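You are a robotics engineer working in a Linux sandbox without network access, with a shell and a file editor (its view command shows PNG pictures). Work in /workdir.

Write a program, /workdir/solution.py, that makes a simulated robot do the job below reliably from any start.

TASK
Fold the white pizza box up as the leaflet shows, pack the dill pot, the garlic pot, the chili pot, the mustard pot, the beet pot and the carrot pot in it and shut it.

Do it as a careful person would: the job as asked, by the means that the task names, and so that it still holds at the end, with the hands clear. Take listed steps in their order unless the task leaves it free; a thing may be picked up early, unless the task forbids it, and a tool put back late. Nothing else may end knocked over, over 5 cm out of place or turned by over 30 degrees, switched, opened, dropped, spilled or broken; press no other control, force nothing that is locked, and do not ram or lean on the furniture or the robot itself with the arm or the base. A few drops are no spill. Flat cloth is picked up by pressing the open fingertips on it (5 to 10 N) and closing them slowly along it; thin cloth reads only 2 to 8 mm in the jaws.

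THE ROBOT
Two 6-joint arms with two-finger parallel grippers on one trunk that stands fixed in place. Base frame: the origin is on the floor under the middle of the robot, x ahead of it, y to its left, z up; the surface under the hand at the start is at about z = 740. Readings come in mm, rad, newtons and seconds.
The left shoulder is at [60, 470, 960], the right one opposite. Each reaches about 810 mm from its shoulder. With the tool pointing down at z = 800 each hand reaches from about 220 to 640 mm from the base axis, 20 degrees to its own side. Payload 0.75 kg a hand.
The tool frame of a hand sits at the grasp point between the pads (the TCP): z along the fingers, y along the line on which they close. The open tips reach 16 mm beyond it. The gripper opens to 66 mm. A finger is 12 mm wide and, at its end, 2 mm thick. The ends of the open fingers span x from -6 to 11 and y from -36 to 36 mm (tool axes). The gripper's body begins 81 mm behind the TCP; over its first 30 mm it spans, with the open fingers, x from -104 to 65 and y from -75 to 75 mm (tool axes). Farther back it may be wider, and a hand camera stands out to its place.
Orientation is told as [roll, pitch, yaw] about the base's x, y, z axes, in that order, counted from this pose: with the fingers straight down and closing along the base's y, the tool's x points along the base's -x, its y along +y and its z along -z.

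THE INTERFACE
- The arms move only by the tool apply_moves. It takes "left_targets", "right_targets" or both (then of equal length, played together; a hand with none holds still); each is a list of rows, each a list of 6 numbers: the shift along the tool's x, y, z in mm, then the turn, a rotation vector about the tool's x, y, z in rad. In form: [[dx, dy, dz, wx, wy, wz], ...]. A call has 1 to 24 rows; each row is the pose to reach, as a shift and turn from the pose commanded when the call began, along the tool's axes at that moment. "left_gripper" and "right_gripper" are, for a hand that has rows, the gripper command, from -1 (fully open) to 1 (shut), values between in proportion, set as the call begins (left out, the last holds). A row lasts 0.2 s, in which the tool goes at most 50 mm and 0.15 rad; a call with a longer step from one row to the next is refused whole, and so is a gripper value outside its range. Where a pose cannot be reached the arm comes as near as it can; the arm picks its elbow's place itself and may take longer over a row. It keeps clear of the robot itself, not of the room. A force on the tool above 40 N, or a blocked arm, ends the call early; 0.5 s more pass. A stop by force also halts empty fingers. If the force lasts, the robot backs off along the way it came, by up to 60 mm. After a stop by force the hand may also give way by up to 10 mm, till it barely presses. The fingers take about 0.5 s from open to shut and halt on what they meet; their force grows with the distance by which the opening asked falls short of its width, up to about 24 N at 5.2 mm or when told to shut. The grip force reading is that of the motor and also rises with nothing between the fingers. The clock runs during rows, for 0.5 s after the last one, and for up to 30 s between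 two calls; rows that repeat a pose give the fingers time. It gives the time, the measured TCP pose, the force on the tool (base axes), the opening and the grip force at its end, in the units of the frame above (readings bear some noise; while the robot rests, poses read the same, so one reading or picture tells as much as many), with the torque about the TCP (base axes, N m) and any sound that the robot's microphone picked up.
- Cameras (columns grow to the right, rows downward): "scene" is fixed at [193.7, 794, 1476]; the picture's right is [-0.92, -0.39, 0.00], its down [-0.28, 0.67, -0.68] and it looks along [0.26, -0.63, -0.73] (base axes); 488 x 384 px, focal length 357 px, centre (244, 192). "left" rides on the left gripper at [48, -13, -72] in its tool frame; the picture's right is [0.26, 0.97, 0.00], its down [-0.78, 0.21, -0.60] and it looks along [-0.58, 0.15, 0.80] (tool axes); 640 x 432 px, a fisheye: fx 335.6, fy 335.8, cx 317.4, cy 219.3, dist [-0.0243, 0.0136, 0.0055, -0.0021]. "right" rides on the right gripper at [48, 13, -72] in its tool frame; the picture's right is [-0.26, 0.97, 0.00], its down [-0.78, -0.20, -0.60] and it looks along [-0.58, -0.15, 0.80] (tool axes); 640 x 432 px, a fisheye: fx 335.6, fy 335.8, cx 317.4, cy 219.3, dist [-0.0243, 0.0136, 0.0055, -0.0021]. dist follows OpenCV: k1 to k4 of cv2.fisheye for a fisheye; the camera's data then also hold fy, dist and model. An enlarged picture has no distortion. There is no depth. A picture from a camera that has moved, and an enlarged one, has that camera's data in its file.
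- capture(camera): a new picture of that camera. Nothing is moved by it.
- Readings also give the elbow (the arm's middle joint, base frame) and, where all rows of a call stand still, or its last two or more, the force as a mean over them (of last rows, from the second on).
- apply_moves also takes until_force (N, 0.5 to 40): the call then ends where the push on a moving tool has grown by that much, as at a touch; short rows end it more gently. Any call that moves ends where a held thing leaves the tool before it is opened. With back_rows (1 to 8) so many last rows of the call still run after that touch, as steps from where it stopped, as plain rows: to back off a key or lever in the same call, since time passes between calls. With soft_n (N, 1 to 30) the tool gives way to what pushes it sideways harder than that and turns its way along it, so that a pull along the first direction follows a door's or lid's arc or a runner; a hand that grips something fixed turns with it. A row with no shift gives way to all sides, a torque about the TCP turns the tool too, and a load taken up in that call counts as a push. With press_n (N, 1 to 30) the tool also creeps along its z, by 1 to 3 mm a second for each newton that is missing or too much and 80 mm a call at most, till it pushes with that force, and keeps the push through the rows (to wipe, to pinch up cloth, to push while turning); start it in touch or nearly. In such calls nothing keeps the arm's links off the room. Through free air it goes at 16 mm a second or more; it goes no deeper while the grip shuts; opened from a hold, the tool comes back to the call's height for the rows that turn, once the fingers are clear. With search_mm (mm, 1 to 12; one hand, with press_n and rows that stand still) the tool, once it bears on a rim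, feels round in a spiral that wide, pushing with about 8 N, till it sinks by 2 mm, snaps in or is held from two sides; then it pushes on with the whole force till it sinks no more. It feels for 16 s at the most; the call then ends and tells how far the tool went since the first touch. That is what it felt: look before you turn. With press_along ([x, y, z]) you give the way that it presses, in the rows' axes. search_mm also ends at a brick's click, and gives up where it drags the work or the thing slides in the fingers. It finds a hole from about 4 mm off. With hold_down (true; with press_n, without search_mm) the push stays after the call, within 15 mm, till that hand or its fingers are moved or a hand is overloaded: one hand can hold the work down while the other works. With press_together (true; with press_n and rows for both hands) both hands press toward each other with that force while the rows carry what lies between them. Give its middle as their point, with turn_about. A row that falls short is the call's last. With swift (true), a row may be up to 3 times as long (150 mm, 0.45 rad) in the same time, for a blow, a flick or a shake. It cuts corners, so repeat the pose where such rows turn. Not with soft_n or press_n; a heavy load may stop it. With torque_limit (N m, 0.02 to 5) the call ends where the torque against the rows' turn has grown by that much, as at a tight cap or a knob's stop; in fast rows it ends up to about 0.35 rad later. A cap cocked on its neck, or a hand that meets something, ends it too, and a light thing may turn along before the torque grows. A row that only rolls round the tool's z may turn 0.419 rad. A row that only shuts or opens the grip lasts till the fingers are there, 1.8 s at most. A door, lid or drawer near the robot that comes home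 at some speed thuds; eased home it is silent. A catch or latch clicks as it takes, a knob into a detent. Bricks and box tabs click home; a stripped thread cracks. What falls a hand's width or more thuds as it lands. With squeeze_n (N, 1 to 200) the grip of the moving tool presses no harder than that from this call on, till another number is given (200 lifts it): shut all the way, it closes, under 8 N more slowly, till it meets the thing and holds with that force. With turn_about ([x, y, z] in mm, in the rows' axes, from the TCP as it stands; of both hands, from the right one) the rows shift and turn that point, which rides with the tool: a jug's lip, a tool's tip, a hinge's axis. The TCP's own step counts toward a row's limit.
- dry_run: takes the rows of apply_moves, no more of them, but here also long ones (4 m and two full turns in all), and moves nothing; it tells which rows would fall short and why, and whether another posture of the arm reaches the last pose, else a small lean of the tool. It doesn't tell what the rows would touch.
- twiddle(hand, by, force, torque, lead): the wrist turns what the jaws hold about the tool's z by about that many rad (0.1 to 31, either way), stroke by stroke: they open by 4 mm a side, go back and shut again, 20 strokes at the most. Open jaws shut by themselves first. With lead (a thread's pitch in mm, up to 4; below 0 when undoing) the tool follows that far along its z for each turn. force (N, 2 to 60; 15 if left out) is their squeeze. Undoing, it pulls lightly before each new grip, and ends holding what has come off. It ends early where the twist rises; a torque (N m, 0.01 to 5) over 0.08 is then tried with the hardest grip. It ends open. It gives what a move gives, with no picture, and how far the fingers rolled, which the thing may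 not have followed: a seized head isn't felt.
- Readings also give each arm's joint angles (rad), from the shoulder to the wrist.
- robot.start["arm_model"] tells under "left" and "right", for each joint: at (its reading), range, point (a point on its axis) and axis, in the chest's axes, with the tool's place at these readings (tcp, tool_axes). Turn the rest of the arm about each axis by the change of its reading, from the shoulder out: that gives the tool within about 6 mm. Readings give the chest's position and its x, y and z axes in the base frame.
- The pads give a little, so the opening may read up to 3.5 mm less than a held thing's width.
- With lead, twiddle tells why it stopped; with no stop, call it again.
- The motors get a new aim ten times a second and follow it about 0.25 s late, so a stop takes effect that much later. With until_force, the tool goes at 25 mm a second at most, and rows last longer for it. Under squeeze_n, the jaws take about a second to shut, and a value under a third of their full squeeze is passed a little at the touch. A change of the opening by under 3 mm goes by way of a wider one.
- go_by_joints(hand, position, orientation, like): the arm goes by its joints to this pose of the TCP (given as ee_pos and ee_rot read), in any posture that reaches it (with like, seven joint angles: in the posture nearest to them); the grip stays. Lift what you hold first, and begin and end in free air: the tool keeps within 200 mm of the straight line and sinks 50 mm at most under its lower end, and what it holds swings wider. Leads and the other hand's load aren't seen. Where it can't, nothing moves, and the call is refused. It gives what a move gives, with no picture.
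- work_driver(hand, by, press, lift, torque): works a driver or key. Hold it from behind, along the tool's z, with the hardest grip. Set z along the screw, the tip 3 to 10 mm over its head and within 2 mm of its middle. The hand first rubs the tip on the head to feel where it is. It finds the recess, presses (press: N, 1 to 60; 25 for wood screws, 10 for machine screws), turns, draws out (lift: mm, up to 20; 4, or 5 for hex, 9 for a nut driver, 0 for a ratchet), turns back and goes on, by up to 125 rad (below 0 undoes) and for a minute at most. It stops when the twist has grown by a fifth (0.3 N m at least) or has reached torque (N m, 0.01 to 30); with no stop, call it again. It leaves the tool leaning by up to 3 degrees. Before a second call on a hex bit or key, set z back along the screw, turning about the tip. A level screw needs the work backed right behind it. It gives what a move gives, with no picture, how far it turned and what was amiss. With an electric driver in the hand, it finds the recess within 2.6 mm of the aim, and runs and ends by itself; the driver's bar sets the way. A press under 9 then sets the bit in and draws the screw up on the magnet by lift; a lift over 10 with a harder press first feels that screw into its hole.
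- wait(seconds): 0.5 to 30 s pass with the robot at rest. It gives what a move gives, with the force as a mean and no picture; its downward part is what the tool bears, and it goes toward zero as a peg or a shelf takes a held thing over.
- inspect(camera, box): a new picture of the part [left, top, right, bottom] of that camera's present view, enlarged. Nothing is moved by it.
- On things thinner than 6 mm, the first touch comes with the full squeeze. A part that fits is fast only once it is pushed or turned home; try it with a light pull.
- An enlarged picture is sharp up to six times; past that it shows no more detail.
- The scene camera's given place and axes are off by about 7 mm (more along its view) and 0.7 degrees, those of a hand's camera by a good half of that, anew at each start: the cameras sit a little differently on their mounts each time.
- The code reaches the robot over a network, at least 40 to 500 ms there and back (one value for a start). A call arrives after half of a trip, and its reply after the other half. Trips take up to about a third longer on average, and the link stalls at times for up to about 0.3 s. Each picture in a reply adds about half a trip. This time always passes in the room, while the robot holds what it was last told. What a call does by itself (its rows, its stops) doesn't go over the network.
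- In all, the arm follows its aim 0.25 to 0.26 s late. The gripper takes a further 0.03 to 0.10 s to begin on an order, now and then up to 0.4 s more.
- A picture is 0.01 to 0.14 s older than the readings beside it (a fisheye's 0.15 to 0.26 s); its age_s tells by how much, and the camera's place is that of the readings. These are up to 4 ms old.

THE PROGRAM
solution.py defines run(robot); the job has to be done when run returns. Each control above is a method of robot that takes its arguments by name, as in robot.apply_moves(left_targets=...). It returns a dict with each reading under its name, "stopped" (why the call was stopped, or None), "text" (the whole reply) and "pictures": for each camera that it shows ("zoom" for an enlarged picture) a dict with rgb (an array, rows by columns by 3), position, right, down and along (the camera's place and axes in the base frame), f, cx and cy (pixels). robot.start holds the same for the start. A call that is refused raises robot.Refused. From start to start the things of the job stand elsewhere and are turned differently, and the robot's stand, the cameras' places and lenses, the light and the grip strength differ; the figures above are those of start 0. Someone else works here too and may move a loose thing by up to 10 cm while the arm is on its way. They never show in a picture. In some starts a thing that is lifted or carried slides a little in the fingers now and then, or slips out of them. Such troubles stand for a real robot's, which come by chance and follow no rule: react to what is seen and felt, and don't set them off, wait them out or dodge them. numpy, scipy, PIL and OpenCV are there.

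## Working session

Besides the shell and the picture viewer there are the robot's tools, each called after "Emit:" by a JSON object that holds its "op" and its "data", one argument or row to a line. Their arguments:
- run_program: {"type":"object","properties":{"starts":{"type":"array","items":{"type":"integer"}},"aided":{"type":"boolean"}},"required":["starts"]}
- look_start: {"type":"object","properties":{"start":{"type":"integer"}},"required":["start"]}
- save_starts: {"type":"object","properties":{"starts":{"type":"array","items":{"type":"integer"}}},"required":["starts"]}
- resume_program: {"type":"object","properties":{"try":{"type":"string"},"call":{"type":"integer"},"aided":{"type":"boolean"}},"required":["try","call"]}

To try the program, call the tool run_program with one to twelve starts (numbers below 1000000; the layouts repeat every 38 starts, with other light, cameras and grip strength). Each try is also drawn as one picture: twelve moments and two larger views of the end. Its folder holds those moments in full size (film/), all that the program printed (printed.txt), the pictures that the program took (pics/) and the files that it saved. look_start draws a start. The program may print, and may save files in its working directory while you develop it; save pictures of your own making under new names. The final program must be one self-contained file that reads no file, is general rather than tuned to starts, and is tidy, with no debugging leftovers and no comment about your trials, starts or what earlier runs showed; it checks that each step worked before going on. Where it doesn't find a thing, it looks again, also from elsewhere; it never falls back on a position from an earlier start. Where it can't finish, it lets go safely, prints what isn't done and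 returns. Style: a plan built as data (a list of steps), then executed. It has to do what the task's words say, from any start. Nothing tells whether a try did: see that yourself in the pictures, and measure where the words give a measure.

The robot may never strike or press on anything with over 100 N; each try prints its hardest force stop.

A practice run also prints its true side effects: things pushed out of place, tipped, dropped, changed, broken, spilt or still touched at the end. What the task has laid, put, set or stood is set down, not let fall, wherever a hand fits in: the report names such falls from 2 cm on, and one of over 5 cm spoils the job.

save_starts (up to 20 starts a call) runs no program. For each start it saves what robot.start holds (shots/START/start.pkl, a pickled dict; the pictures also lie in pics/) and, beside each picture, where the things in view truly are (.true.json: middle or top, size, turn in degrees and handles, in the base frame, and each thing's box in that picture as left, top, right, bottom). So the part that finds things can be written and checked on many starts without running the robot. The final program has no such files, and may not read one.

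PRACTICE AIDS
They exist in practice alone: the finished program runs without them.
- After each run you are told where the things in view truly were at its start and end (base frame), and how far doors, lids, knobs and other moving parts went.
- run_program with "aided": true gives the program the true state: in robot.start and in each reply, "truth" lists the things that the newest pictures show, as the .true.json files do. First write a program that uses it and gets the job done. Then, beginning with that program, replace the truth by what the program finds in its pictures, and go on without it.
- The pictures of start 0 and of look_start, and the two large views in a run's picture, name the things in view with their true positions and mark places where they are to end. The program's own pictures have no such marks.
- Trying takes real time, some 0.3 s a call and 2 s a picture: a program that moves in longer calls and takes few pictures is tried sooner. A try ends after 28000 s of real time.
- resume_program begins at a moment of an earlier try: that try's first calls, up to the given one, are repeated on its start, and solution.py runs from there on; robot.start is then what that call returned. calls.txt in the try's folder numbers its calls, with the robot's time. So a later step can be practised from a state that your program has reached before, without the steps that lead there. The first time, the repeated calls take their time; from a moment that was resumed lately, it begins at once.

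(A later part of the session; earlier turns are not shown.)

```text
truly, parts that move: white pizza box left side turns from 90 (shut) to 0 (open) degrees: 0 at the start, 0 to 143.3 on the way, 89.5 at the end; white pizza box left front ear turns from 90 (shut) to 0 (open) degrees: -0 at the start, -20.2 to 135.7 on the way, 89.6 at the end; white pizza box left back ear turns from 90 (shut) to 0 (open) degrees: 0 at the start, -20.2 to 149 on the way, 89.4 at the end; white pizza box front wall turns from 90 (shut) to 0 (open) degrees: -0 at the start, -2.3 to 90.6 on the way, 89.4 at the end; white pizza box back wall turns from 90 (shut) to 0 (open) degrees: -0 at the start, -0.7 to 87.4 on the way, 87.4 at the end; white pizza box wall top turns from 90 (shut) to 0 (open) degrees: -0 at the start, -1.9 to 84.5 on the way, 83 at the end; white pizza box inner wall turns from 90 (shut) to 0 (open) degrees: 0 at the start, -0.2 to 136.4 on the way, 96.1 at the end; white pizza box left lid wing turns from 90 (shut) to 0 (open) degrees: 0 at the start, 0 to 154 on the way, 91.9 at the end
Trouble (roll the inner wall over until its tabs click): the right hand cannot reach there
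Trouble (pack the six pots): the chili pot is not in the fingers
The box is folded, packed and shut.

start 22: the program ran to its end; ended at 2779 s after 1738 calls; force stops 2, the hardest at 46 N; side effects: none; picture: runs/055_start22/film.png
truly, at the start (base frame, mm): white pizza box middle [478.0, 139.0, 741.0], turned -7.0 degrees; dill pot middle [365.0, -174.0, 752.0], turned 43.0 degrees; white pizza box inside top [478.0, 141.0, 743.0], turned -7.0 degrees; garlic pot middle [469.0, -232.0, 752.0], turned -31.0 degrees; chili pot middle [320.0, -42.0, 752.0], turned 95.0 degrees; mustard pot middle [569.0, -192.0, 752.0], turned 113.0 degrees; beet pot middle [508.0, -121.0, 752.0], turned 2.0 degrees; carrot pot middle [397.0, -98.0, 752.0], turned -119.0 degrees; white pizza box left side middle [368.0, 153.0, 741.0], turned to 0.0 degrees (shut 90.0, open 0.0); white pizza box left front ear middle [354.0, 37.0, 741.0], turned to -0.0 degrees (shut 90.0, open 0.0); white pizza box left back ear middle [383.0, 268.0, 741.0], turned to 0.0 degrees (shut 90.0, open 0.0); white pizza box front wall middle [463.0, 24.0, 741.0], turned to -0.0 degrees (shut 90.0, open 0.0); white pizza box wall top middle [460.0, -3.0, 741.0], turned to -0.0 degrees (shut 90.0, open 0.0); wiper cage middle [390.0, -340.0, 768.0], turned -70.0 degrees; white pizza box back wall middle [493.0, 254.0, 741.0], turned to -0.0 degrees (shut 90.0, open 0.0); white pizza box inner wall middle [457.0, -29.0, 741.0], turned to 0.0 degrees (shut 90.0, open 0.0)
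truly, at the end (base frame, mm): white pizza box middle [408.0, 205.0, 741.0], turned -6.0 degrees; white pizza box inside top [408.0, 206.0, 743.0], turned -6.0 degrees; white pizza box left back ear middle [358.0, 299.0, 766.0], turned to 89.4 degrees (shut 90.0, open 0.0); wiper cage middle [390.0, -340.0, 768.0], turned -70.0 degrees; white pizza box lid middle [409.0, 212.0, 788.0], turned to 93.4 degrees (shut 90.0, open 0.0); white pizza box back wall middle [418.0, 297.0, 766.0], turned to 87.4 degrees (shut 90.0, open 0.0); white pizza box left lid wing middle [328.0, 217.0, 769.0], turned to 93.1 degrees (shut 90.0, open 0.0); white pizza box left side middle [322.0, 214.0, 766.0], turned to 89.5 degrees (shut 90.0, open 0.0); cone sieve middle [380.0, -465.0, 769.0], turned -90.0 degrees; white pizza box wall top middle [398.0, 117.0, 790.0], turned to 84.3 degrees (shut 90.0, open 0.0); white pizza box left front ear middle [341.0, 123.0, 766.0], turned to 89.6 degrees (shut 90.0, open 0.0); white pizza box right side middle [494.0, 196.0, 766.0], turned to 89.5 degrees (shut 90.0, open 0.0); white pizza box inner wall middle [399.0, 121.0, 767.0], turned to 94.8 degrees (shut 90.0, open 0.0); white pizza box front wall middle [398.0, 113.0, 766.0], turned to 89.4 degrees (shut 90.0, open 0.0); spouted bowl middle [549.0, -410.0, 773.0], turned -90.0 degrees; orange seal ring middle [350.0, -563.0, 744.0], turned -90.0 degrees
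truly, parts that move: white pizza box left side turns from 90 (shut) to 0 (open) degrees: 0 at the start, 0 to 142 on the way, 89.5 at the end; white pizza box left front ear turns from 90 (shut) to 0 (open) degrees: -0 at the start, -16.6 to 136.3 on the way, 89.6 at the end; white pizza box left back ear turns from 90 (shut) to 0 (open) degrees: 0 at the start, -16.6 to 149.2 on the way, 89.4 at the end; white pizza box front wall turns from 90 (shut) to 0 (open) degrees: -0 at the start, -2.5 to 90.6 on the way, 89.4 at the end; white pizza box wall top turns from 90 (shut) to 0 (open) degrees: -0 at the start, -1.6 to 86.6 on the way, 84.3 at the end; white pizza box back wall turns from 90 (shut) to 0 (open) degrees: -0 at the start, -0.7 to 87.4 on the way, 87.4 at the end; white pizza box inner wall turns from 90 (shut) to 0 (open) degrees: 0 at the start, -0.3 to 131.6 on the way, 94.8 at the end; white pizza box left lid wing turns from 90 (shut) to 0 (open) degrees: 0 at the start, 0 to 156.1 on the way, 93.1 at the end
The box is folded, packed and shut.

start 36: the program ran to its end; ended at 2814 s after 1682 calls; force stops 4, the hardest at 40 N; side effects: none; picture: runs/055_start36/film.png
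truly, at the start (base frame, mm): white pizza box middle [353.0, 254.0, 741.0], turned -3.0 degrees; dill pot middle [495.0, -227.0, 752.0], turned -125.0 degrees; white pizza box inside top [353.0, 256.0, 743.0], turned -3.0 degrees; garlic pot middle [356.0, -121.0, 752.0], turned 116.0 degrees; chili pot middle [377.0, -25.0, 752.0], turned 114.0 degrees; mustard pot middle [557.0, 166.0, 752.0], turned 3.0 degrees; beet pot middle [621.0, -88.0, 752.0], turned -102.0 degrees; carrot pot middle [512.0, -42.0, 752.0], turned -84.0 degrees; white pizza box right side middle [463.0, 247.0, 741.0], turned to 0.0 degrees (shut 90.0, open 0.0); white pizza box back wall middle [360.0, 370.0, 741.0], turned to -0.0 degrees (shut 90.0, open 0.0); white pizza box right back ear middle [470.0, 363.0, 741.0], turned to 0.0 degrees (shut 90.0, open 0.0); white pizza box front wall middle [346.0, 138.0, 741.0], turned to -0.0 degrees (shut 90.0, open 0.0); white pizza box right front ear middle [456.0, 130.0, 741.0], turned to -0.0 degrees (shut 90.0, open 0.0); white pizza box left side middle [242.0, 261.0, 741.0], turned to 0.0 degrees (shut 90.0, open 0.0); white pizza box wall top middle [344.0, 111.0, 741.0], turned to -0.0 degrees (shut 90.0, open 0.0); wiper cage middle [340.0, -290.0, 768.0], turned -70.0 degrees
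truly, at the end (base frame, mm): white pizza box middle [418.0, 206.0, 741.0], turned -5.0 degrees; dill pot middle [362.0, 178.0, 755.0], turned -42.0 degrees; white pizza box inside top [418.0, 208.0, 743.0], turned -5.0 degrees; garlic pot middle [369.0, 248.0, 755.0], turned 178.0 degrees; chili pot middle [474.0, 236.0, 755.0], turned 136.0 degrees; mustard pot middle [420.0, 242.0, 755.0], turned -90.0 degrees; beet pot middle [411.0, 172.0, 755.0], turned -39.0 degrees; carrot pot middle [464.0, 166.0, 755.0], turned -16.0 degrees; white pizza box lid flap middle [436.0, 411.0, 932.0], turned to 82.0 degrees (shut 90.0, open 0.0); white pizza box left lid wing middle [352.0, 373.0, 859.0], turned to 93.0 degrees (shut 90.0, open 0.0); white pizza box lid middle [434.0, 380.0, 847.0], turned to 15.4 degrees (shut 90.0, open 0.0); white pizza box right lid wing middle [514.0, 359.0, 859.0], turned to 91.0 degrees (shut 90.0, open 0.0); wiper cage middle [340.0, -290.0, 768.0], turned -70.0 degrees; white pizza box left back ear middle [366.0, 300.0, 766.0], turned to 90.1 degrees (shut 90.0, open 0.0); cone sieve middle [330.0, -415.0, 769.0], turned -90.0 degrees; white pizza box left side middle [332.0, 214.0, 766.0], turned to 89.2 degrees (shut 90.0, open 0.0)
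truly, parts that move: white pizza box right side turns from 90 (shut) to 0 (open) degrees: 0 at the start, 0 to 137.6 on the way, 88.8 at the end; white pizza box back wall turns from 90 (shut) to 0 (open) degrees: -0 at the start, -0.5 to 43.4 on the way, 42 at the end; white pizza box right back ear turns from 90 (shut) to 0 (open) degrees: 0 at the start, -6.3 to 155.5 on the way, 91.1 at the end; white pizza box front wall turns from 90 (shut) to 0 (open) degrees: -0 at the start, -2.5 to 90.6 on the way, 89.5 at the end; white pizza box right front ear turns from 90 (shut) to 0 (open) degrees: -0 at the start, -6.3 to 134.7 on the way, 89.6 at the end; white pizza box left side turns from 90 (shut) to 0 (open) degrees: 0 at the start, 0 to 142.5 on the way, 89.2 at the end; white pizza box wall top turns from 90 (shut) to 0 (open) degrees: -0 at the start, -1.6 to 84 on the way, 81.7 at the end; white pizza box inner wall turns from 90 (shut) to 0 (open) degrees: 0 at the start, -0.5 to 134.2 on the way, 97.4 at the end
Trouble (roll the inner wall over until its tabs click): the right hand cannot reach there
Trouble (shut the lid): the right hand has missed the box
Not done: shut the lid

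start 30: the program ran to its end; ended at 1507 s after 1003 calls; force stops 2, the hardest at 40 N; side effects: none; picture: runs/055_start30/film.png
truly, at the start (base frame, mm): white pizza box middle [517.0, 211.0, 741.0], turned -8.0 degrees; dill pot middle [480.0, -139.0, 752.0], turned 10.0 degrees; white pizza box inside top [517.0, 213.0, 743.0], turned -8.0 degrees; garlic pot middle [390.0, -114.0, 752.0], turned -172.0 degrees; chili pot middle [401.0, -9.0, 752.0], turned -90.0 degrees; mustard pot middle [503.0, -228.0, 752.0], turned -79.0 degrees; beet pot middle [627.0, -177.0, 752.0], turned 42.0 degrees; carrot pot middle [553.0, -79.0, 752.0], turned 49.0 degrees; wiper cage middle [390.0, -290.0, 768.0], turned -70.0 degrees; white pizza box left front ear middle [392.0, 110.0, 741.0], turned to -0.0 degrees (shut 90.0, open 0.0); white pizza box left side middle [407.0, 226.0, 741.0], turned to 0.0 degrees (shut 90.0, open 0.0); white pizza box wall top middle [498.0, 69.0, 741.0], turned to -0.0 degrees (shut 90.0, open 0.0); white pizza box front wall middle [502.0, 96.0, 741.0], turned to -0.0 degrees (shut 90.0, open 0.0); white pizza box inner wall middle [494.0, 43.0, 741.0], turned to 0.0 degrees (shut 90.0, open 0.0); cone sieve middle [380.0, -415.0, 769.0], turned -90.0 degrees; white pizza box left back ear middle [423.0, 340.0, 741.0], turned to 0.0 degrees (shut 90.0, open 0.0)
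truly, at the end (base frame, mm): white pizza box middle [393.0, 232.0, 741.0], turned -7.0 degrees; dill pot middle [480.0, -139.0, 752.0], turned 10.0 degrees; white pizza box inside top [393.0, 234.0, 743.0], turned -7.0 degrees; garlic pot middle [390.0, -114.0, 752.0], turned -172.0 degrees; chili pot middle [345.0, -49.0, 752.0], turned -89.0 degrees; mustard pot middle [503.0, -228.0, 752.0], turned -79.0 degrees; beet pot middle [627.0, -177.0, 752.0], turned 42.0 degrees; carrot pot middle [553.0, -79.0, 752.0], turned 49.0 degrees; white pizza box left back ear middle [340.0, 328.0, 769.0], turned to 88.2 degrees (shut 90.0, open 0.0); wiper cage middle [390.0, -290.0, 768.0], turned -70.0 degrees; cone sieve middle [380.0, -415.0, 769.0], turned -90.0 degrees; white pizza box left side middle [303.0, 242.0, 765.0], turned to 82.2 degrees (shut 90.0, open 0.0); white pizza box right back ear middle [466.0, 313.0, 769.0], turned to 87.9 degrees (shut 90.0, open 0.0); white pizza box back wall middle [406.0, 347.0, 741.0], turned to 0.0 degrees (shut 90.0, open 0.0); white pizza box inner wall middle [380.0, 123.0, 803.0], turned to 78.6 degrees (shut 90.0, open 0.0); white pizza box left front ear middle [321.0, 147.0, 769.0], turned to 81.4 degrees (shut 90.0, open 0.0)
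truly, parts that move: white pizza box left front ear turns from 90 (shut) to 0 (open) degrees: -0 at the start, -16.2 to 131.7 on the way, 81.4 at the end; white pizza box left side turns from 90 (shut) to 0 (open) degrees: 0 at the start, 0 to 141.9 on the way, 82.2 at the end; white pizza box wall top turns from 90 (shut) to 0 (open) degrees: -0 at the start, -0.8 to 13.7 on the way, 0.4 at the end; white pizza box front wall turns from 90 (shut) to 0 (open) degrees: -0 at the start, -0.3 to 91.2 on the way, 52.1 at the end; white pizza box inner wall turns from 90 (shut) to 0 (open) degrees: 0 at the start, -0.1 to 143.5 on the way, 78.6 at the end; white pizza box left back ear turns from 90 (shut) to 0 (open) degrees: 0 at the start, -16.1 to 149.9 on the way, 88.2 at the end; white pizza box back wall turns from 90 (shut) to 0 (open) degrees: -0 at the start, -0.5 to 0.3 on the way, 0 at the end; white pizza box right side turns from 90 (shut) to 0 (open) degrees: 0 at the start, 0 to 139.2 on the way, 80.9 at the end
Trouble (roll the inner wall over until its tabs click): the right hand cannot reach there
The right hand is not clear: the right hand cannot reach there
Trouble (roll the inner wall over until its tabs click): the right hand cannot reach there
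Trouble (roll the inner wall over until its tabs click): the right hand cannot reach there
Not done: roll the inner wall over until its tabs click; fold up the right lid wing; fold up the left lid wing; fold up the lid flap; fold up the back wall and the lid; pack the six pots; shut the lid

start 31: the program ran to its end; ended at 3227 s after 1760 calls; force stops 1, the hardest at 40 N; side effects: none; picture: runs/055_start31/film.png
truly, at the start (base frame, mm): white pizza box middle [412.0, 81.0, 741.0], turned 13.0 degrees; dill pot middle [334.0, -175.0, 752.0], turned 65.0 degrees; white pizza box inside top [411.0, 82.0, 743.0], turned 13.0 degrees; garlic pot middle [310.0, -278.0, 752.0], turned -97.0 degrees; chili pot middle [466.0, -284.0, 752.0], turned -104.0 degrees; mustard pot middle [632.0, -149.0, 752.0], turned 13.0 degrees; beet pot middle [402.0, -251.0, 752.0], turned 86.0 degrees; carrot pot middle [687.0, -223.0, 752.0], turned 40.0 degrees; wiper cage middle [390.0, -440.0, 768.0], turned -70.0 degrees; white pizza box left side middle [304.0, 55.0, 741.0], turned to 0.0 degrees (shut 90.0, open 0.0); white pizza box left front ear middle [331.0, -59.0, 741.0], turned to -0.0 degrees (shut 90.0, open 0.0); white pizza box front wall middle [438.0, -32.0, 741.0], turned to -0.0 degrees (shut 90.0, open 0.0); white pizza box left back ear middle [278.0, 167.0, 741.0], turned to 0.0 degrees (shut 90.0, open 0.0); white pizza box back wall middle [385.0, 193.0, 741.0], turned to -0.0 degrees (shut 90.0, open 0.0); white pizza box wall top middle [444.0, -59.0, 741.0], turned to -0.0 degrees (shut 90.0, open 0.0); white pizza box right side middle [519.0, 106.0, 741.0], turned to 0.0 degrees (shut 90.0, open 0.0)
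truly, at the end (base frame, mm): white pizza box middle [406.0, 169.0, 741.0], turned -5.0 degrees; white pizza box inside top [406.0, 170.0, 743.0], turned -5.0 degrees; chili pot middle [400.0, 131.0, 755.0], turned -16.0 degrees; mustard pot middle [456.0, 126.0, 755.0], turned 95.0 degrees; beet pot middle [357.0, 209.0, 755.0], turned 145.0 degrees; carrot pot middle [351.0, 140.0, 755.0], turned -153.0 degrees; white pizza box lid flap middle [412.0, 234.0, 963.0], turned to -2.7 degrees (shut 90.0, open 0.0); white pizza box left lid wing middle [332.0, 253.0, 859.0], turned to 91.3 degrees (shut 90.0, open 0.0); white pizza box lid middle [415.0, 264.0, 862.0], turned to 56.3 degrees (shut 90.0, open 0.0); white pizza box left back ear middle [355.0, 263.0, 766.0], turned to 89.0 degrees (shut 90.0, open 0.0); white pizza box back wall middle [416.0, 275.0, 760.0], turned to 51.1 degrees (shut 90.0, open 0.0); wiper cage middle [390.0, -440.0, 768.0], turned -70.0 degrees; white pizza box left side middle [319.0, 177.0, 766.0], turned to 89.3 degrees (shut 90.0, open 0.0); flat lid middle [363.0, 542.0, 764.0], turned -88.0 degrees; white pizza box wall top middle [397.0, 81.0, 790.0], turned to 79.3 degrees (shut 90.0, open 0.0); white pizza box right side middle [492.0, 160.0, 766.0], turned to 89.2 degrees (shut 90.0, open 0.0)
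truly, parts that move: white pizza box left side turns from 90 (shut) to 0 (open) degrees: 0 at the start, 0 to 141.3 on the way, 89.3 at the end; white pizza box left front ear turns from 90 (shut) to 0 (open) degrees: -0 at the start, -14.2 to 135.7 on the way, 89.6 at the end; white pizza box front wall turns from 90 (shut) to 0 (open) degrees: -0 at the start, -1.8 to 90.6 on the way, 89.5 at the end; white pizza box left back ear turns from 90 (shut) to 0 (open) degrees: 0 at the start, -14.2 to 151.2 on the way, 89 at the end; white pizza box back wall turns from 90 (shut) to 0 (open) degrees: -0 at the start, -0.6 to 51.1 on the way, 51.1 at the end; white pizza box wall top turns from 90 (shut) to 0 (open) degrees: -0 at the start, -1.2 to 81.1 on the way, 79.3 at the end; white pizza box right side turns from 90 (shut) to 0 (open) degrees: 0 at the start, 0 to 138.2 on the way, 89.2 at the end; white pizza box lid turns from 90 (shut) to 0 (open) degrees: 0 at the start, -3.5 to 92.4 on the way, 56.3 at the end
Trouble (pack the six pots): the beet pot is not in the fingers
Not yet done: shut the lid
Not done: shut the lid

start 8: the program ran to its end; ended at 3059 s after 1879 calls; force stops 8, the hardest at 40 N; side effects: none; picture: runs/055_start8/film.png
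truly, at the start (base frame, mm): white pizza box middle [442.0, 126.0, 741.0], turned -26.0 degrees; dill pot middle [597.0, -184.0, 752.0], turned -34.0 degrees; white pizza box inside top [443.0, 127.0, 743.0], turned -26.0 degrees; garlic pot middle [388.0, -195.0, 752.0], turned -112.0 degrees; chili pot middle [413.0, -98.0, 752.0], turned -32.0 degrees; mustard pot middle [512.0, -87.0, 752.0], turned -128.0 degrees; beet pot middle [314.0, -84.0, 752.0], turned 85.0 degrees; carrot pot middle [503.0, -185.0, 752.0], turned -97.0 degrees; wiper cage middle [390.0, -340.0, 768.0], turned -70.0 degrees; white pizza box left front ear middle [292.0, 68.0, 741.0], turned to -0.0 degrees (shut 90.0, open 0.0); white pizza box front wall middle [392.0, 21.0, 741.0], turned to -0.0 degrees (shut 90.0, open 0.0); white pizza box wall top middle [380.0, -3.0, 741.0], turned to -0.0 degrees (shut 90.0, open 0.0); white pizza box left side middle [343.0, 174.0, 741.0], turned to 0.0 degrees (shut 90.0, open 0.0); white pizza box inner wall middle [368.0, -28.0, 741.0], turned to 0.0 degrees (shut 90.0, open 0.0); white pizza box right front ear middle [491.0, -28.0, 741.0], turned to -0.0 degrees (shut 90.0, open 0.0); white pizza box right side middle [542.0, 77.0, 741.0], turned to 0.0 degrees (shut 90.0, open 0.0)
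truly, at the end (base frame, mm): white pizza box middle [410.0, 202.0, 741.0], turned -6.0 degrees; white pizza box inside top [410.0, 204.0, 743.0], turned -6.0 degrees; wiper cage middle [390.0, -340.0, 768.0], turned -70.0 degrees; white pizza box lid middle [411.0, 209.0, 786.0], turned to 94.7 degrees (shut 90.0, open 0.0); white pizza box back wall middle [420.0, 295.0, 766.0], turned to 87.5 degrees (shut 90.0, open 0.0); white pizza box left lid wing middle [330.0, 215.0, 767.0], turned to 92.6 degrees (shut 90.0, open 0.0); white pizza box left side middle [324.0, 211.0, 766.0], turned to 89.6 degrees (shut 90.0, open 0.0); cone sieve middle [380.0, -465.0, 769.0], turned -90.0 degrees; white pizza box wall top middle [401.0, 114.0, 790.0], turned to 79.8 degrees (shut 90.0, open 0.0); white pizza box left front ear middle [344.0, 120.0, 766.0], turned to 89.6 degrees (shut 90.0, open 0.0); white pizza box right side middle [496.0, 194.0, 766.0], turned to 89.6 degrees (shut 90.0, open 0.0); white pizza box inner wall middle [401.0, 118.0, 767.0], turned to 99.2 degrees (shut 90.0, open 0.0); white pizza box front wall middle [401.0, 111.0, 766.0], turned to 89.5 degrees (shut 90.0, open 0.0); spouted bowl middle [549.0, -410.0, 773.0], turned -90.0 degrees; orange seal ring middle [350.0, -563.0, 744.0], turned -90.0 degrees; flat lid middle [359.0, 634.0, 764.0], turned -90.0 degrees
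truly, parts that move: white pizza box left front ear turns from 90 (shut) to 0 (open) degrees: -0 at the start, -16.4 to 130.5 on the way, 89.6 at the end; white pizza box front wall turns from 90 (shut) to 0 (open) degrees: -0 at the start, -0.4 to 94 on the way, 89.5 at the end; white pizza box wall top turns from 90 (shut) to 0 (open) degrees: -0 at the start, -1.1 to 83 on the way, 79.8 at the end; white pizza box left side turns from 90 (shut) to 0 (open) degrees: 0 at the start, 0 to 142 on the way, 89.6 at the end; white pizza box inner wall turns from 90 (shut) to 0 (open) degrees: 0 at the start, -0.2 to 147.2 on the way, 99.2 at the end; white pizza box right front ear turns from 90 (shut) to 0 (open) degrees: -0 at the start, -6.5 to 137.4 on the way, 89.6 at the end; white pizza box right side turns from 90 (shut) to 0 (open) degrees: 0 at the start, 0 to 137.7 on the way, 89.6 at the end; white pizza box left back ear turns from 90 (shut) to 0 (open) degrees: 0 at the start, -16.4 to 148.6 on the way, 89.4 at the end
Trouble (pack the six pots): the garlic pot is not in the fingers
The box is folded, packed and shut.

start 17: the program ran to its end; ended at 2799 s after 1701 calls; force stops 3, the hardest at 40 N; side effects: none; picture: runs/055_start17/film.png
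truly, at the start (base frame, mm): white pizza box middle [477.0, 135.0, 741.0], turned -1.0 degrees; dill pot middle [391.0, -207.0, 752.0], turned -135.0 degrees; white pizza box inside top [477.0, 137.0, 743.0], turned -1.0 degrees; garlic pot middle [652.0, -153.0, 752.0], turned 170.0 degrees; chili pot middle [342.0, -75.0, 752.0], turned -87.0 degrees; mustard pot middle [538.0, -152.0, 752.0], turned -49.0 degrees; beet pot middle [289.0, -228.0, 752.0], turned 65.0 degrees; carrot pot middle [536.0, -264.0, 752.0], turned -152.0 degrees; wiper cage middle [340.0, -340.0, 768.0], turned -70.0 degrees; spouted bowl middle [499.0, -410.0, 773.0], turned -90.0 degrees; cone sieve middle [330.0, -465.0, 769.0], turned -90.0 degrees; white pizza box left front ear middle [364.0, 20.0, 741.0], turned to -0.0 degrees (shut 90.0, open 0.0); white pizza box left side middle [366.0, 137.0, 741.0], turned to 0.0 degrees (shut 90.0, open 0.0); white pizza box front wall middle [475.0, 19.0, 741.0], turned to -0.0 degrees (shut 90.0, open 0.0); white pizza box wall top middle [474.0, -8.0, 741.0], turned to -0.0 degrees (shut 90.0, open 0.0); white pizza box inner wall middle [474.0, -35.0, 741.0], turned to 0.0 degrees (shut 90.0, open 0.0)
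truly, at the end (base frame, mm): white pizza box middle [404.0, 200.0, 741.0], turned -5.0 degrees; dill pot middle [354.0, 241.0, 755.0], turned -59.0 degrees; garlic pot middle [400.0, 167.0, 755.0], turned -120.0 degrees; mustard pot middle [459.0, 158.0, 755.0], turned 30.0 degrees; beet pot middle [404.0, 236.0, 755.0], turned 130.0 degrees; carrot pot middle [349.0, 169.0, 755.0], turned -63.0 degrees; white pizza box lid flap middle [410.0, 270.0, 964.0], turned to -2.9 degrees (shut 90.0, open 0.0); white pizza box left lid wing middle [330.0, 286.0, 860.0], turned to 92.7 degrees (shut 90.0, open 0.0); white pizza box lid middle [413.0, 298.0, 862.0], turned to 55.1 degrees (shut 90.0, open 0.0); wiper cage middle [340.0, -340.0, 768.0], turned -70.0 degrees; white pizza box left back ear middle [352.0, 294.0, 766.0], turned to 88.3 degrees (shut 90.0, open 0.0); white pizza box back wall middle [414.0, 306.0, 760.0], turned to 50.8 degrees (shut 90.0, open 0.0); white pizza box left side middle [318.0, 208.0, 766.0], turned to 89.1 degrees (shut 90.0, open 0.0); cone sieve middle [330.0, -465.0, 769.0], turned -90.0 degrees; white pizza box wall top middle [397.0, 112.0, 790.0], turned to 79.1 degrees (shut 90.0, open 0.0); spouted bowl middle [499.0, -410.0, 773.0], turned -90.0 degrees
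truly, parts that move: white pizza box left front ear turns from 90 (shut) to 0 (open) degrees: -0 at the start, -18.8 to 136.5 on the way, 90 at the end; white pizza box left side turns from 90 (shut) to 0 (open) degrees: 0 at the start, 0 to 142.8 on the way, 89.1 at the end; white pizza box front wall turns from 90 (shut) to 0 (open) degrees: -0 at the start, -0.3 to 90.8 on the way, 89.5 at the end; white pizza box wall top turns from 90 (shut) to 0 (open) degrees: -0 at the start, -0.9 to 81.7 on the way, 79.1 at the end; white pizza box inner wall turns from 90 (shut) to 0 (open) degrees: 0 at the start, -0.1 to 147.1 on the way, 99.9 at the end; white pizza box left back ear turns from 90 (shut) to 0 (open) degrees: 0 at the start, -18.8 to 150.7 on the way, 88.3 at the end; white pizza box back wall turns from 90 (shut) to 0 (open) degrees: -0 at the start, -0.7 to 50.8 on the way, 50.8 at the end; white pizza box left lid wing turns from 90 (shut) to 0 (open) degrees: 0 at the start, 0 to 155.5 on the way, 92.7 at the end
Not yet done: shut the lid
Not done: shut the lid

start 3: the program ran to its end; ended at 2695 s after 1626 calls; force stops 5, the hardest at 40 N; side effects: none; picture: runs/055_start3/film.png
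truly, at the start (base frame, mm): white pizza box middle [389.0, 238.0, 741.0], turned -17.0 degrees; dill pot middle [342.0, -158.0, 752.0], turned 105.0 degrees; white pizza box inside top [389.0, 239.0, 743.0], turned -17.0 degrees; garlic pot middle [525.0, -147.0, 752.0], turned 70.0 degrees; chili pot middle [346.0, -62.0, 752.0], turned -174.0 degrees; mustard pot middle [291.0, 14.0, 752.0], turned 156.0 degrees; beet pot middle [491.0, -23.0, 752.0], turned 28.0 degrees; carrot pot middle [493.0, -231.0, 752.0], turned -162.0 degrees; wiper cage middle [340.0, -290.0, 768.0], turned -70.0 degrees; spouted bowl middle [499.0, -360.0, 773.0], turned -90.0 degrees; cone sieve middle [330.0, -415.0, 769.0], turned -90.0 degrees; white pizza box inner wall middle [340.0, 75.0, 741.0], turned to 0.0 degrees (shut 90.0, open 0.0); white pizza box wall top middle [347.0, 101.0, 741.0], turned to -0.0 degrees (shut 90.0, open 0.0); white pizza box left front ear middle [249.0, 157.0, 741.0], turned to -0.0 degrees (shut 90.0, open 0.0); white pizza box front wall middle [355.0, 127.0, 741.0], turned to -0.0 degrees (shut 90.0, open 0.0); white pizza box right front ear middle [461.0, 93.0, 741.0], turned to -0.0 degrees (shut 90.0, open 0.0)
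truly, at the end (base frame, mm): white pizza box middle [399.0, 194.0, 741.0], turned -6.0 degrees; white pizza box inside top [399.0, 195.0, 743.0], turned -6.0 degrees; wiper cage middle [340.0, -290.0, 768.0], turned -70.0 degrees; cone sieve middle [330.0, -415.0, 769.0], turned -90.0 degrees; white pizza box back wall middle [408.0, 286.0, 766.0], turned to 87.5 degrees (shut 90.0, open 0.0); white pizza box lid middle [399.0, 201.0, 786.0], turned to 94.7 degrees (shut 90.0, open 0.0); white pizza box left lid wing middle [318.0, 207.0, 767.0], turned to 90.6 degrees (shut 90.0, open 0.0); white pizza box left side middle [313.0, 203.0, 766.0], turned to 89.6 degrees (shut 90.0, open 0.0); spouted bowl middle [498.0, -364.0, 773.0], turned -90.0 degrees; white pizza box wall top middle [390.0, 106.0, 790.0], turned to 84.5 degrees (shut 90.0, open 0.0); white pizza box left front ear middle [333.0, 112.0, 766.0], turned to 89.6 degrees (shut 90.0, open 0.0); white pizza box right side middle [485.0, 185.0, 766.0], turned to 89.6 degrees (shut 90.0, open 0.0); orange seal ring middle [300.0, -513.0, 744.0], turned -90.0 degrees; white pizza box inner wall middle [390.0, 110.0, 767.0], turned to 94.6 degrees (shut 90.0, open 0.0); white pizza box front wall middle [389.0, 102.0, 766.0], turned to 89.4 degrees (shut 90.0, open 0.0); strainer stand middle [460.0, -575.0, 793.0], turned -90.0 degrees
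truly, parts that move: white pizza box inner wall turns from 90 (shut) to 0 (open) degrees: 0 at the start, -0.2 to 131.1 on the way, 94.6 at the end; white pizza box wall top turns from 90 (shut) to 0 (open) degrees: -0 at the start, -0.8 to 85.8 on the way, 84.5 at the end; white pizza box left front ear turns from 90 (shut) to 0 (open) degrees: -0 at the start, -12.4 to 135.2 on the way, 89.6 at the end; white pizza box front wall turns from 90 (shut) to 0 (open) degrees: -0 at the start, -0.2 to 91.7 on the way, 89.4 at the end; white pizza box right front ear turns from 90 (shut) to 0 (open) degrees: -0 at the start, -6.1 to 136.4 on the way, 89.6 at the end; white pizza box right side turns from 90 (shut) to 0 (open) degrees: 0 at the start, 0 to 137.5 on the way, 89.6 at the end; white pizza box back wall turns from 90 (shut) to 0 (open) degrees: -0 at the start, -0.6 to 87.5 on the way, 87.5 at the end; white pizza box left side turns from 90 (shut) to 0 (open) degrees: 0 at the start, 0 to 140.5 on the way, 89.6 at the end
The box is folded, packed and shut.

start 20: the program ran to its end; ended at 3125 s after 1774 calls; force stops 4, the hardest at 40 N; side effects: none; picture: runs/055_start20/film.png
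truly, at the start (base frame, mm): white pizza box middle [349.0, 233.0, 741.0], turned 2.0 degrees; dill pot middle [531.0, 115.0, 752.0], turned -122.0 degrees; white pizza box inside top [349.0, 235.0, 743.0], turned 2.0 degrees; garlic pot middle [347.0, -157.0, 752.0], turned -125.0 degrees; chili pot middle [482.0, -96.0, 752.0], turned 112.0 degrees; mustard pot middle [448.0, -178.0, 752.0], turned -167.0 degrees; beet pot middle [567.0, -14.0, 752.0], turned -53.0 degrees; carrot pot middle [543.0, -211.0, 752.0], turned -140.0 degrees; white pizza box front wall middle [354.0, 117.0, 741.0], turned to -0.0 degrees (shut 90.0, open 0.0); white pizza box wall top middle [355.0, 90.0, 741.0], turned to -0.0 degrees (shut 90.0, open 0.0); white pizza box right side middle [460.0, 237.0, 741.0], turned to 0.0 degrees (shut 90.0, open 0.0); white pizza box right front ear middle [464.0, 120.0, 741.0], turned to -0.0 degrees (shut 90.0, open 0.0); white pizza box inner wall middle [356.0, 63.0, 741.0], turned to 0.0 degrees (shut 90.0, open 0.0); white pizza box left side middle [239.0, 229.0, 741.0], turned to 0.0 degrees (shut 90.0, open 0.0); white pizza box left front ear middle [243.0, 111.0, 741.0], turned to -0.0 degrees (shut 90.0, open 0.0); white pizza box back wall middle [345.0, 349.0, 741.0], turned to -0.0 degrees (shut 90.0, open 0.0)
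truly, at the end (base frame, mm): white pizza box middle [407.0, 204.0, 741.0], turned -7.0 degrees; white pizza box inside top [407.0, 206.0, 743.0], turned -7.0 degrees; wiper cage middle [340.0, -290.0, 768.0], turned -70.0 degrees; white pizza box left back ear middle [358.0, 299.0, 766.0], turned to 89.5 degrees (shut 90.0, open 0.0); white pizza box lid middle [408.0, 211.0, 786.0], turned to 94.6 degrees (shut 90.0, open 0.0); white pizza box back wall middle [418.0, 296.0, 766.0], turned to 87.5 degrees (shut 90.0, open 0.0); cone sieve middle [330.0, -415.0, 769.0], turned -90.0 degrees; white pizza box left side middle [321.0, 215.0, 766.0], turned to 89.6 degrees (shut 90.0, open 0.0); white pizza box wall top middle [396.0, 116.0, 790.0], turned to 77.2 degrees (shut 90.0, open 0.0); spouted bowl middle [499.0, -360.0, 773.0], turned -90.0 degrees; white pizza box left front ear middle [339.0, 124.0, 766.0], turned to 89.6 degrees (shut 90.0, open 0.0); white pizza box right side middle [493.0, 194.0, 766.0], turned to 89.6 degrees (shut 90.0, open 0.0); white pizza box inner wall middle [397.0, 120.0, 767.0], turned to 101.7 degrees (shut 90.0, open 0.0); white pizza box front wall middle [396.0, 113.0, 766.0], turned to 89.6 degrees (shut 90.0, open 0.0); orange seal ring middle [300.0, -513.0, 744.0], turned -90.0 degrees; strainer stand middle [460.0, -575.0, 793.0], turned -90.0 degrees
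truly, parts that move: white pizza box front wall turns from 90 (shut) to 0 (open) degrees: -0 at the start, -0.3 to 92.5 on the way, 89.6 at the end; white pizza box wall top turns from 90 (shut) to 0 (open) degrees: -0 at the start, -0.7 to 81.3 on the way, 77.2 at the end; white pizza box right side turns from 90 (shut) to 0 (open) degrees: 0 at the start, 0 to 141 on the way, 89.6 at the end; white pizza box right front ear turns from 90 (shut) to 0 (open) degrees: -0 at the start, -13.6 to 137.3 on the way, 89.6 at the end; white pizza box inner wall turns from 90 (shut) to 0 (open) degrees: 0 at the start, -0.1 to 143.9 on the way, 101.7 at the end; white pizza box left side turns from 90 (shut) to 0 (open) degrees: 0 at the start, 0 to 140.9 on the way, 89.6 at the end; white pizza box left front ear turns from 90 (shut) to 0 (open) degrees: -0 at the start, -13.3 to 136.5 on the way, 89.6 at the end; white pizza box back wall turns from 90 (shut) to 0 (open) degrees: -0 at the start, -0.5 to 87.5 on the way, 87.5 at the end
Trouble (move pots out of the way): the dill pot is not in the fingers
Trouble (roll the inner wall over until its tabs click): the inner wall is not in the fingers
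Trouble (roll the inner wall over until its tabs click): the right hand met something
The box is folded, packed and shut.

start 28: the program ran to its end; ended at 3365 s after 1669 calls; force stops 2, the hardest at 40 N; side effects: none; picture: runs/055_start28/film.png
truly, at the start (base frame, mm): white pizza box middle [468.0, 277.0, 741.0], turned 24.0 degrees; dill pot middle [369.0, -119.0, 752.0], turned -13.0 degrees; white pizza box inside top [467.0, 279.0, 743.0], turned 24.0 degrees; garlic pot middle [619.0, -92.0, 752.0], turned 19.0 degrees; chili pot middle [457.0, -45.0, 752.0], turned -56.0 degrees; mustard pot middle [355.0, 33.0, 752.0], turned -144.0 degrees; beet pot middle [544.0, 28.0, 752.0], turned -120.0 degrees; carrot pot middle [469.0, 29.0, 752.0], turned -20.0 degrees; wiper cage middle [390.0, -240.0, 768.0], turned -70.0 degrees; white pizza box left side middle [366.0, 232.0, 741.0], turned to 0.0 degrees (shut 90.0, open 0.0); white pizza box back wall middle [421.0, 383.0, 741.0], turned to -0.0 degrees (shut 90.0, open 0.0); white pizza box left back ear middle [320.0, 338.0, 741.0], turned to 0.0 degrees (shut 90.0, open 0.0); cone sieve middle [380.0, -365.0, 769.0], turned -90.0 degrees; white pizza box right side middle [569.0, 322.0, 741.0], turned to 0.0 degrees (shut 90.0, open 0.0); white pizza box front wall middle [514.0, 171.0, 741.0], turned to -0.0 degrees (shut 90.0, open 0.0); white pizza box left front ear middle [414.0, 125.0, 741.0], turned to -0.0 degrees (shut 90.0, open 0.0)
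truly, at the end (base frame, mm): white pizza box middle [412.0, 205.0, 741.0], turned -5.0 degrees; dill pot middle [365.0, 246.0, 755.0], turned 65.0 degrees; white pizza box inside top [412.0, 206.0, 743.0], turned -5.0 degrees; garlic pot middle [356.0, 176.0, 755.0], turned 113.0 degrees; chili pot middle [417.0, 242.0, 755.0], turned 28.0 degrees; mustard pot middle [410.0, 171.0, 755.0], turned -92.0 degrees; beet pot middle [468.0, 235.0, 755.0], turned -85.0 degrees; carrot pot middle [461.0, 167.0, 755.0], turned 116.0 degrees; white pizza box lid flap middle [431.0, 414.0, 933.0], turned to 73.0 degrees (shut 90.0, open 0.0); white pizza box left lid wing middle [346.0, 373.0, 859.0], turned to 91.9 degrees (shut 90.0, open 0.0); white pizza box lid middle [428.0, 379.0, 846.0], turned to 14.7 degrees (shut 90.0, open 0.0); white pizza box right lid wing middle [509.0, 358.0, 859.0], turned to 89.2 degrees (shut 90.0, open 0.0); white pizza box left back ear middle [360.0, 298.0, 766.0], turned to 90.0 degrees (shut 90.0, open 0.0); cone sieve middle [380.0, -365.0, 769.0], turned -90.0 degrees; wiper cage middle [390.0, -240.0, 768.0], turned -70.0 degrees; white pizza box left side middle [325.0, 213.0, 766.0], turned to 89.2 degrees (shut 90.0, open 0.0)
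truly, parts that move: white pizza box left side turns from 90 (shut) to 0 (open) degrees: 0 at the start, 0 to 142.1 on the way, 89.2 at the end; white pizza box back wall turns from 90 (shut) to 0 (open) degrees: -0 at the start, -0.8 to 43.1 on the way, 41.7 at the end; white pizza box left back ear turns from 90 (shut) to 0 (open) degrees: 0 at the start, -17 to 150.8 on the way, 90 at the end; white pizza box right side turns from 90 (shut) to 0 (open) degrees: 0 at the start, 0 to 137.5 on the way, 88.8 at the end; white pizza box front wall turns from 90 (shut) to 0 (open) degrees: -0 at the start, -2.5 to 90.6 on the way, 89.5 at the end; white pizza box left front ear turns from 90 (shut) to 0 (open) degrees: -0 at the start, -17 to 130.6 on the way, 89.6 at the end; white pizza box wall top turns from 90 (shut) to 0 (open) degrees: -0 at the start, -0.3 to 85 on the way, 81.9 at the end; white pizza box left lid wing turns from 90 (shut) to 0 (open) degrees: 0 at the start, 0 to 153.8 on the way, 91.9 at the end
Trouble (pack the six pots): the chili pot is not in the fingers
Trouble (pack the six pots): the carrot pot is not in the fingers
Trouble (pack the six pots): the carrot pot is not in the fingers
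Trouble (shut the lid): the right hand has missed the box
Not done: shut the lid
```

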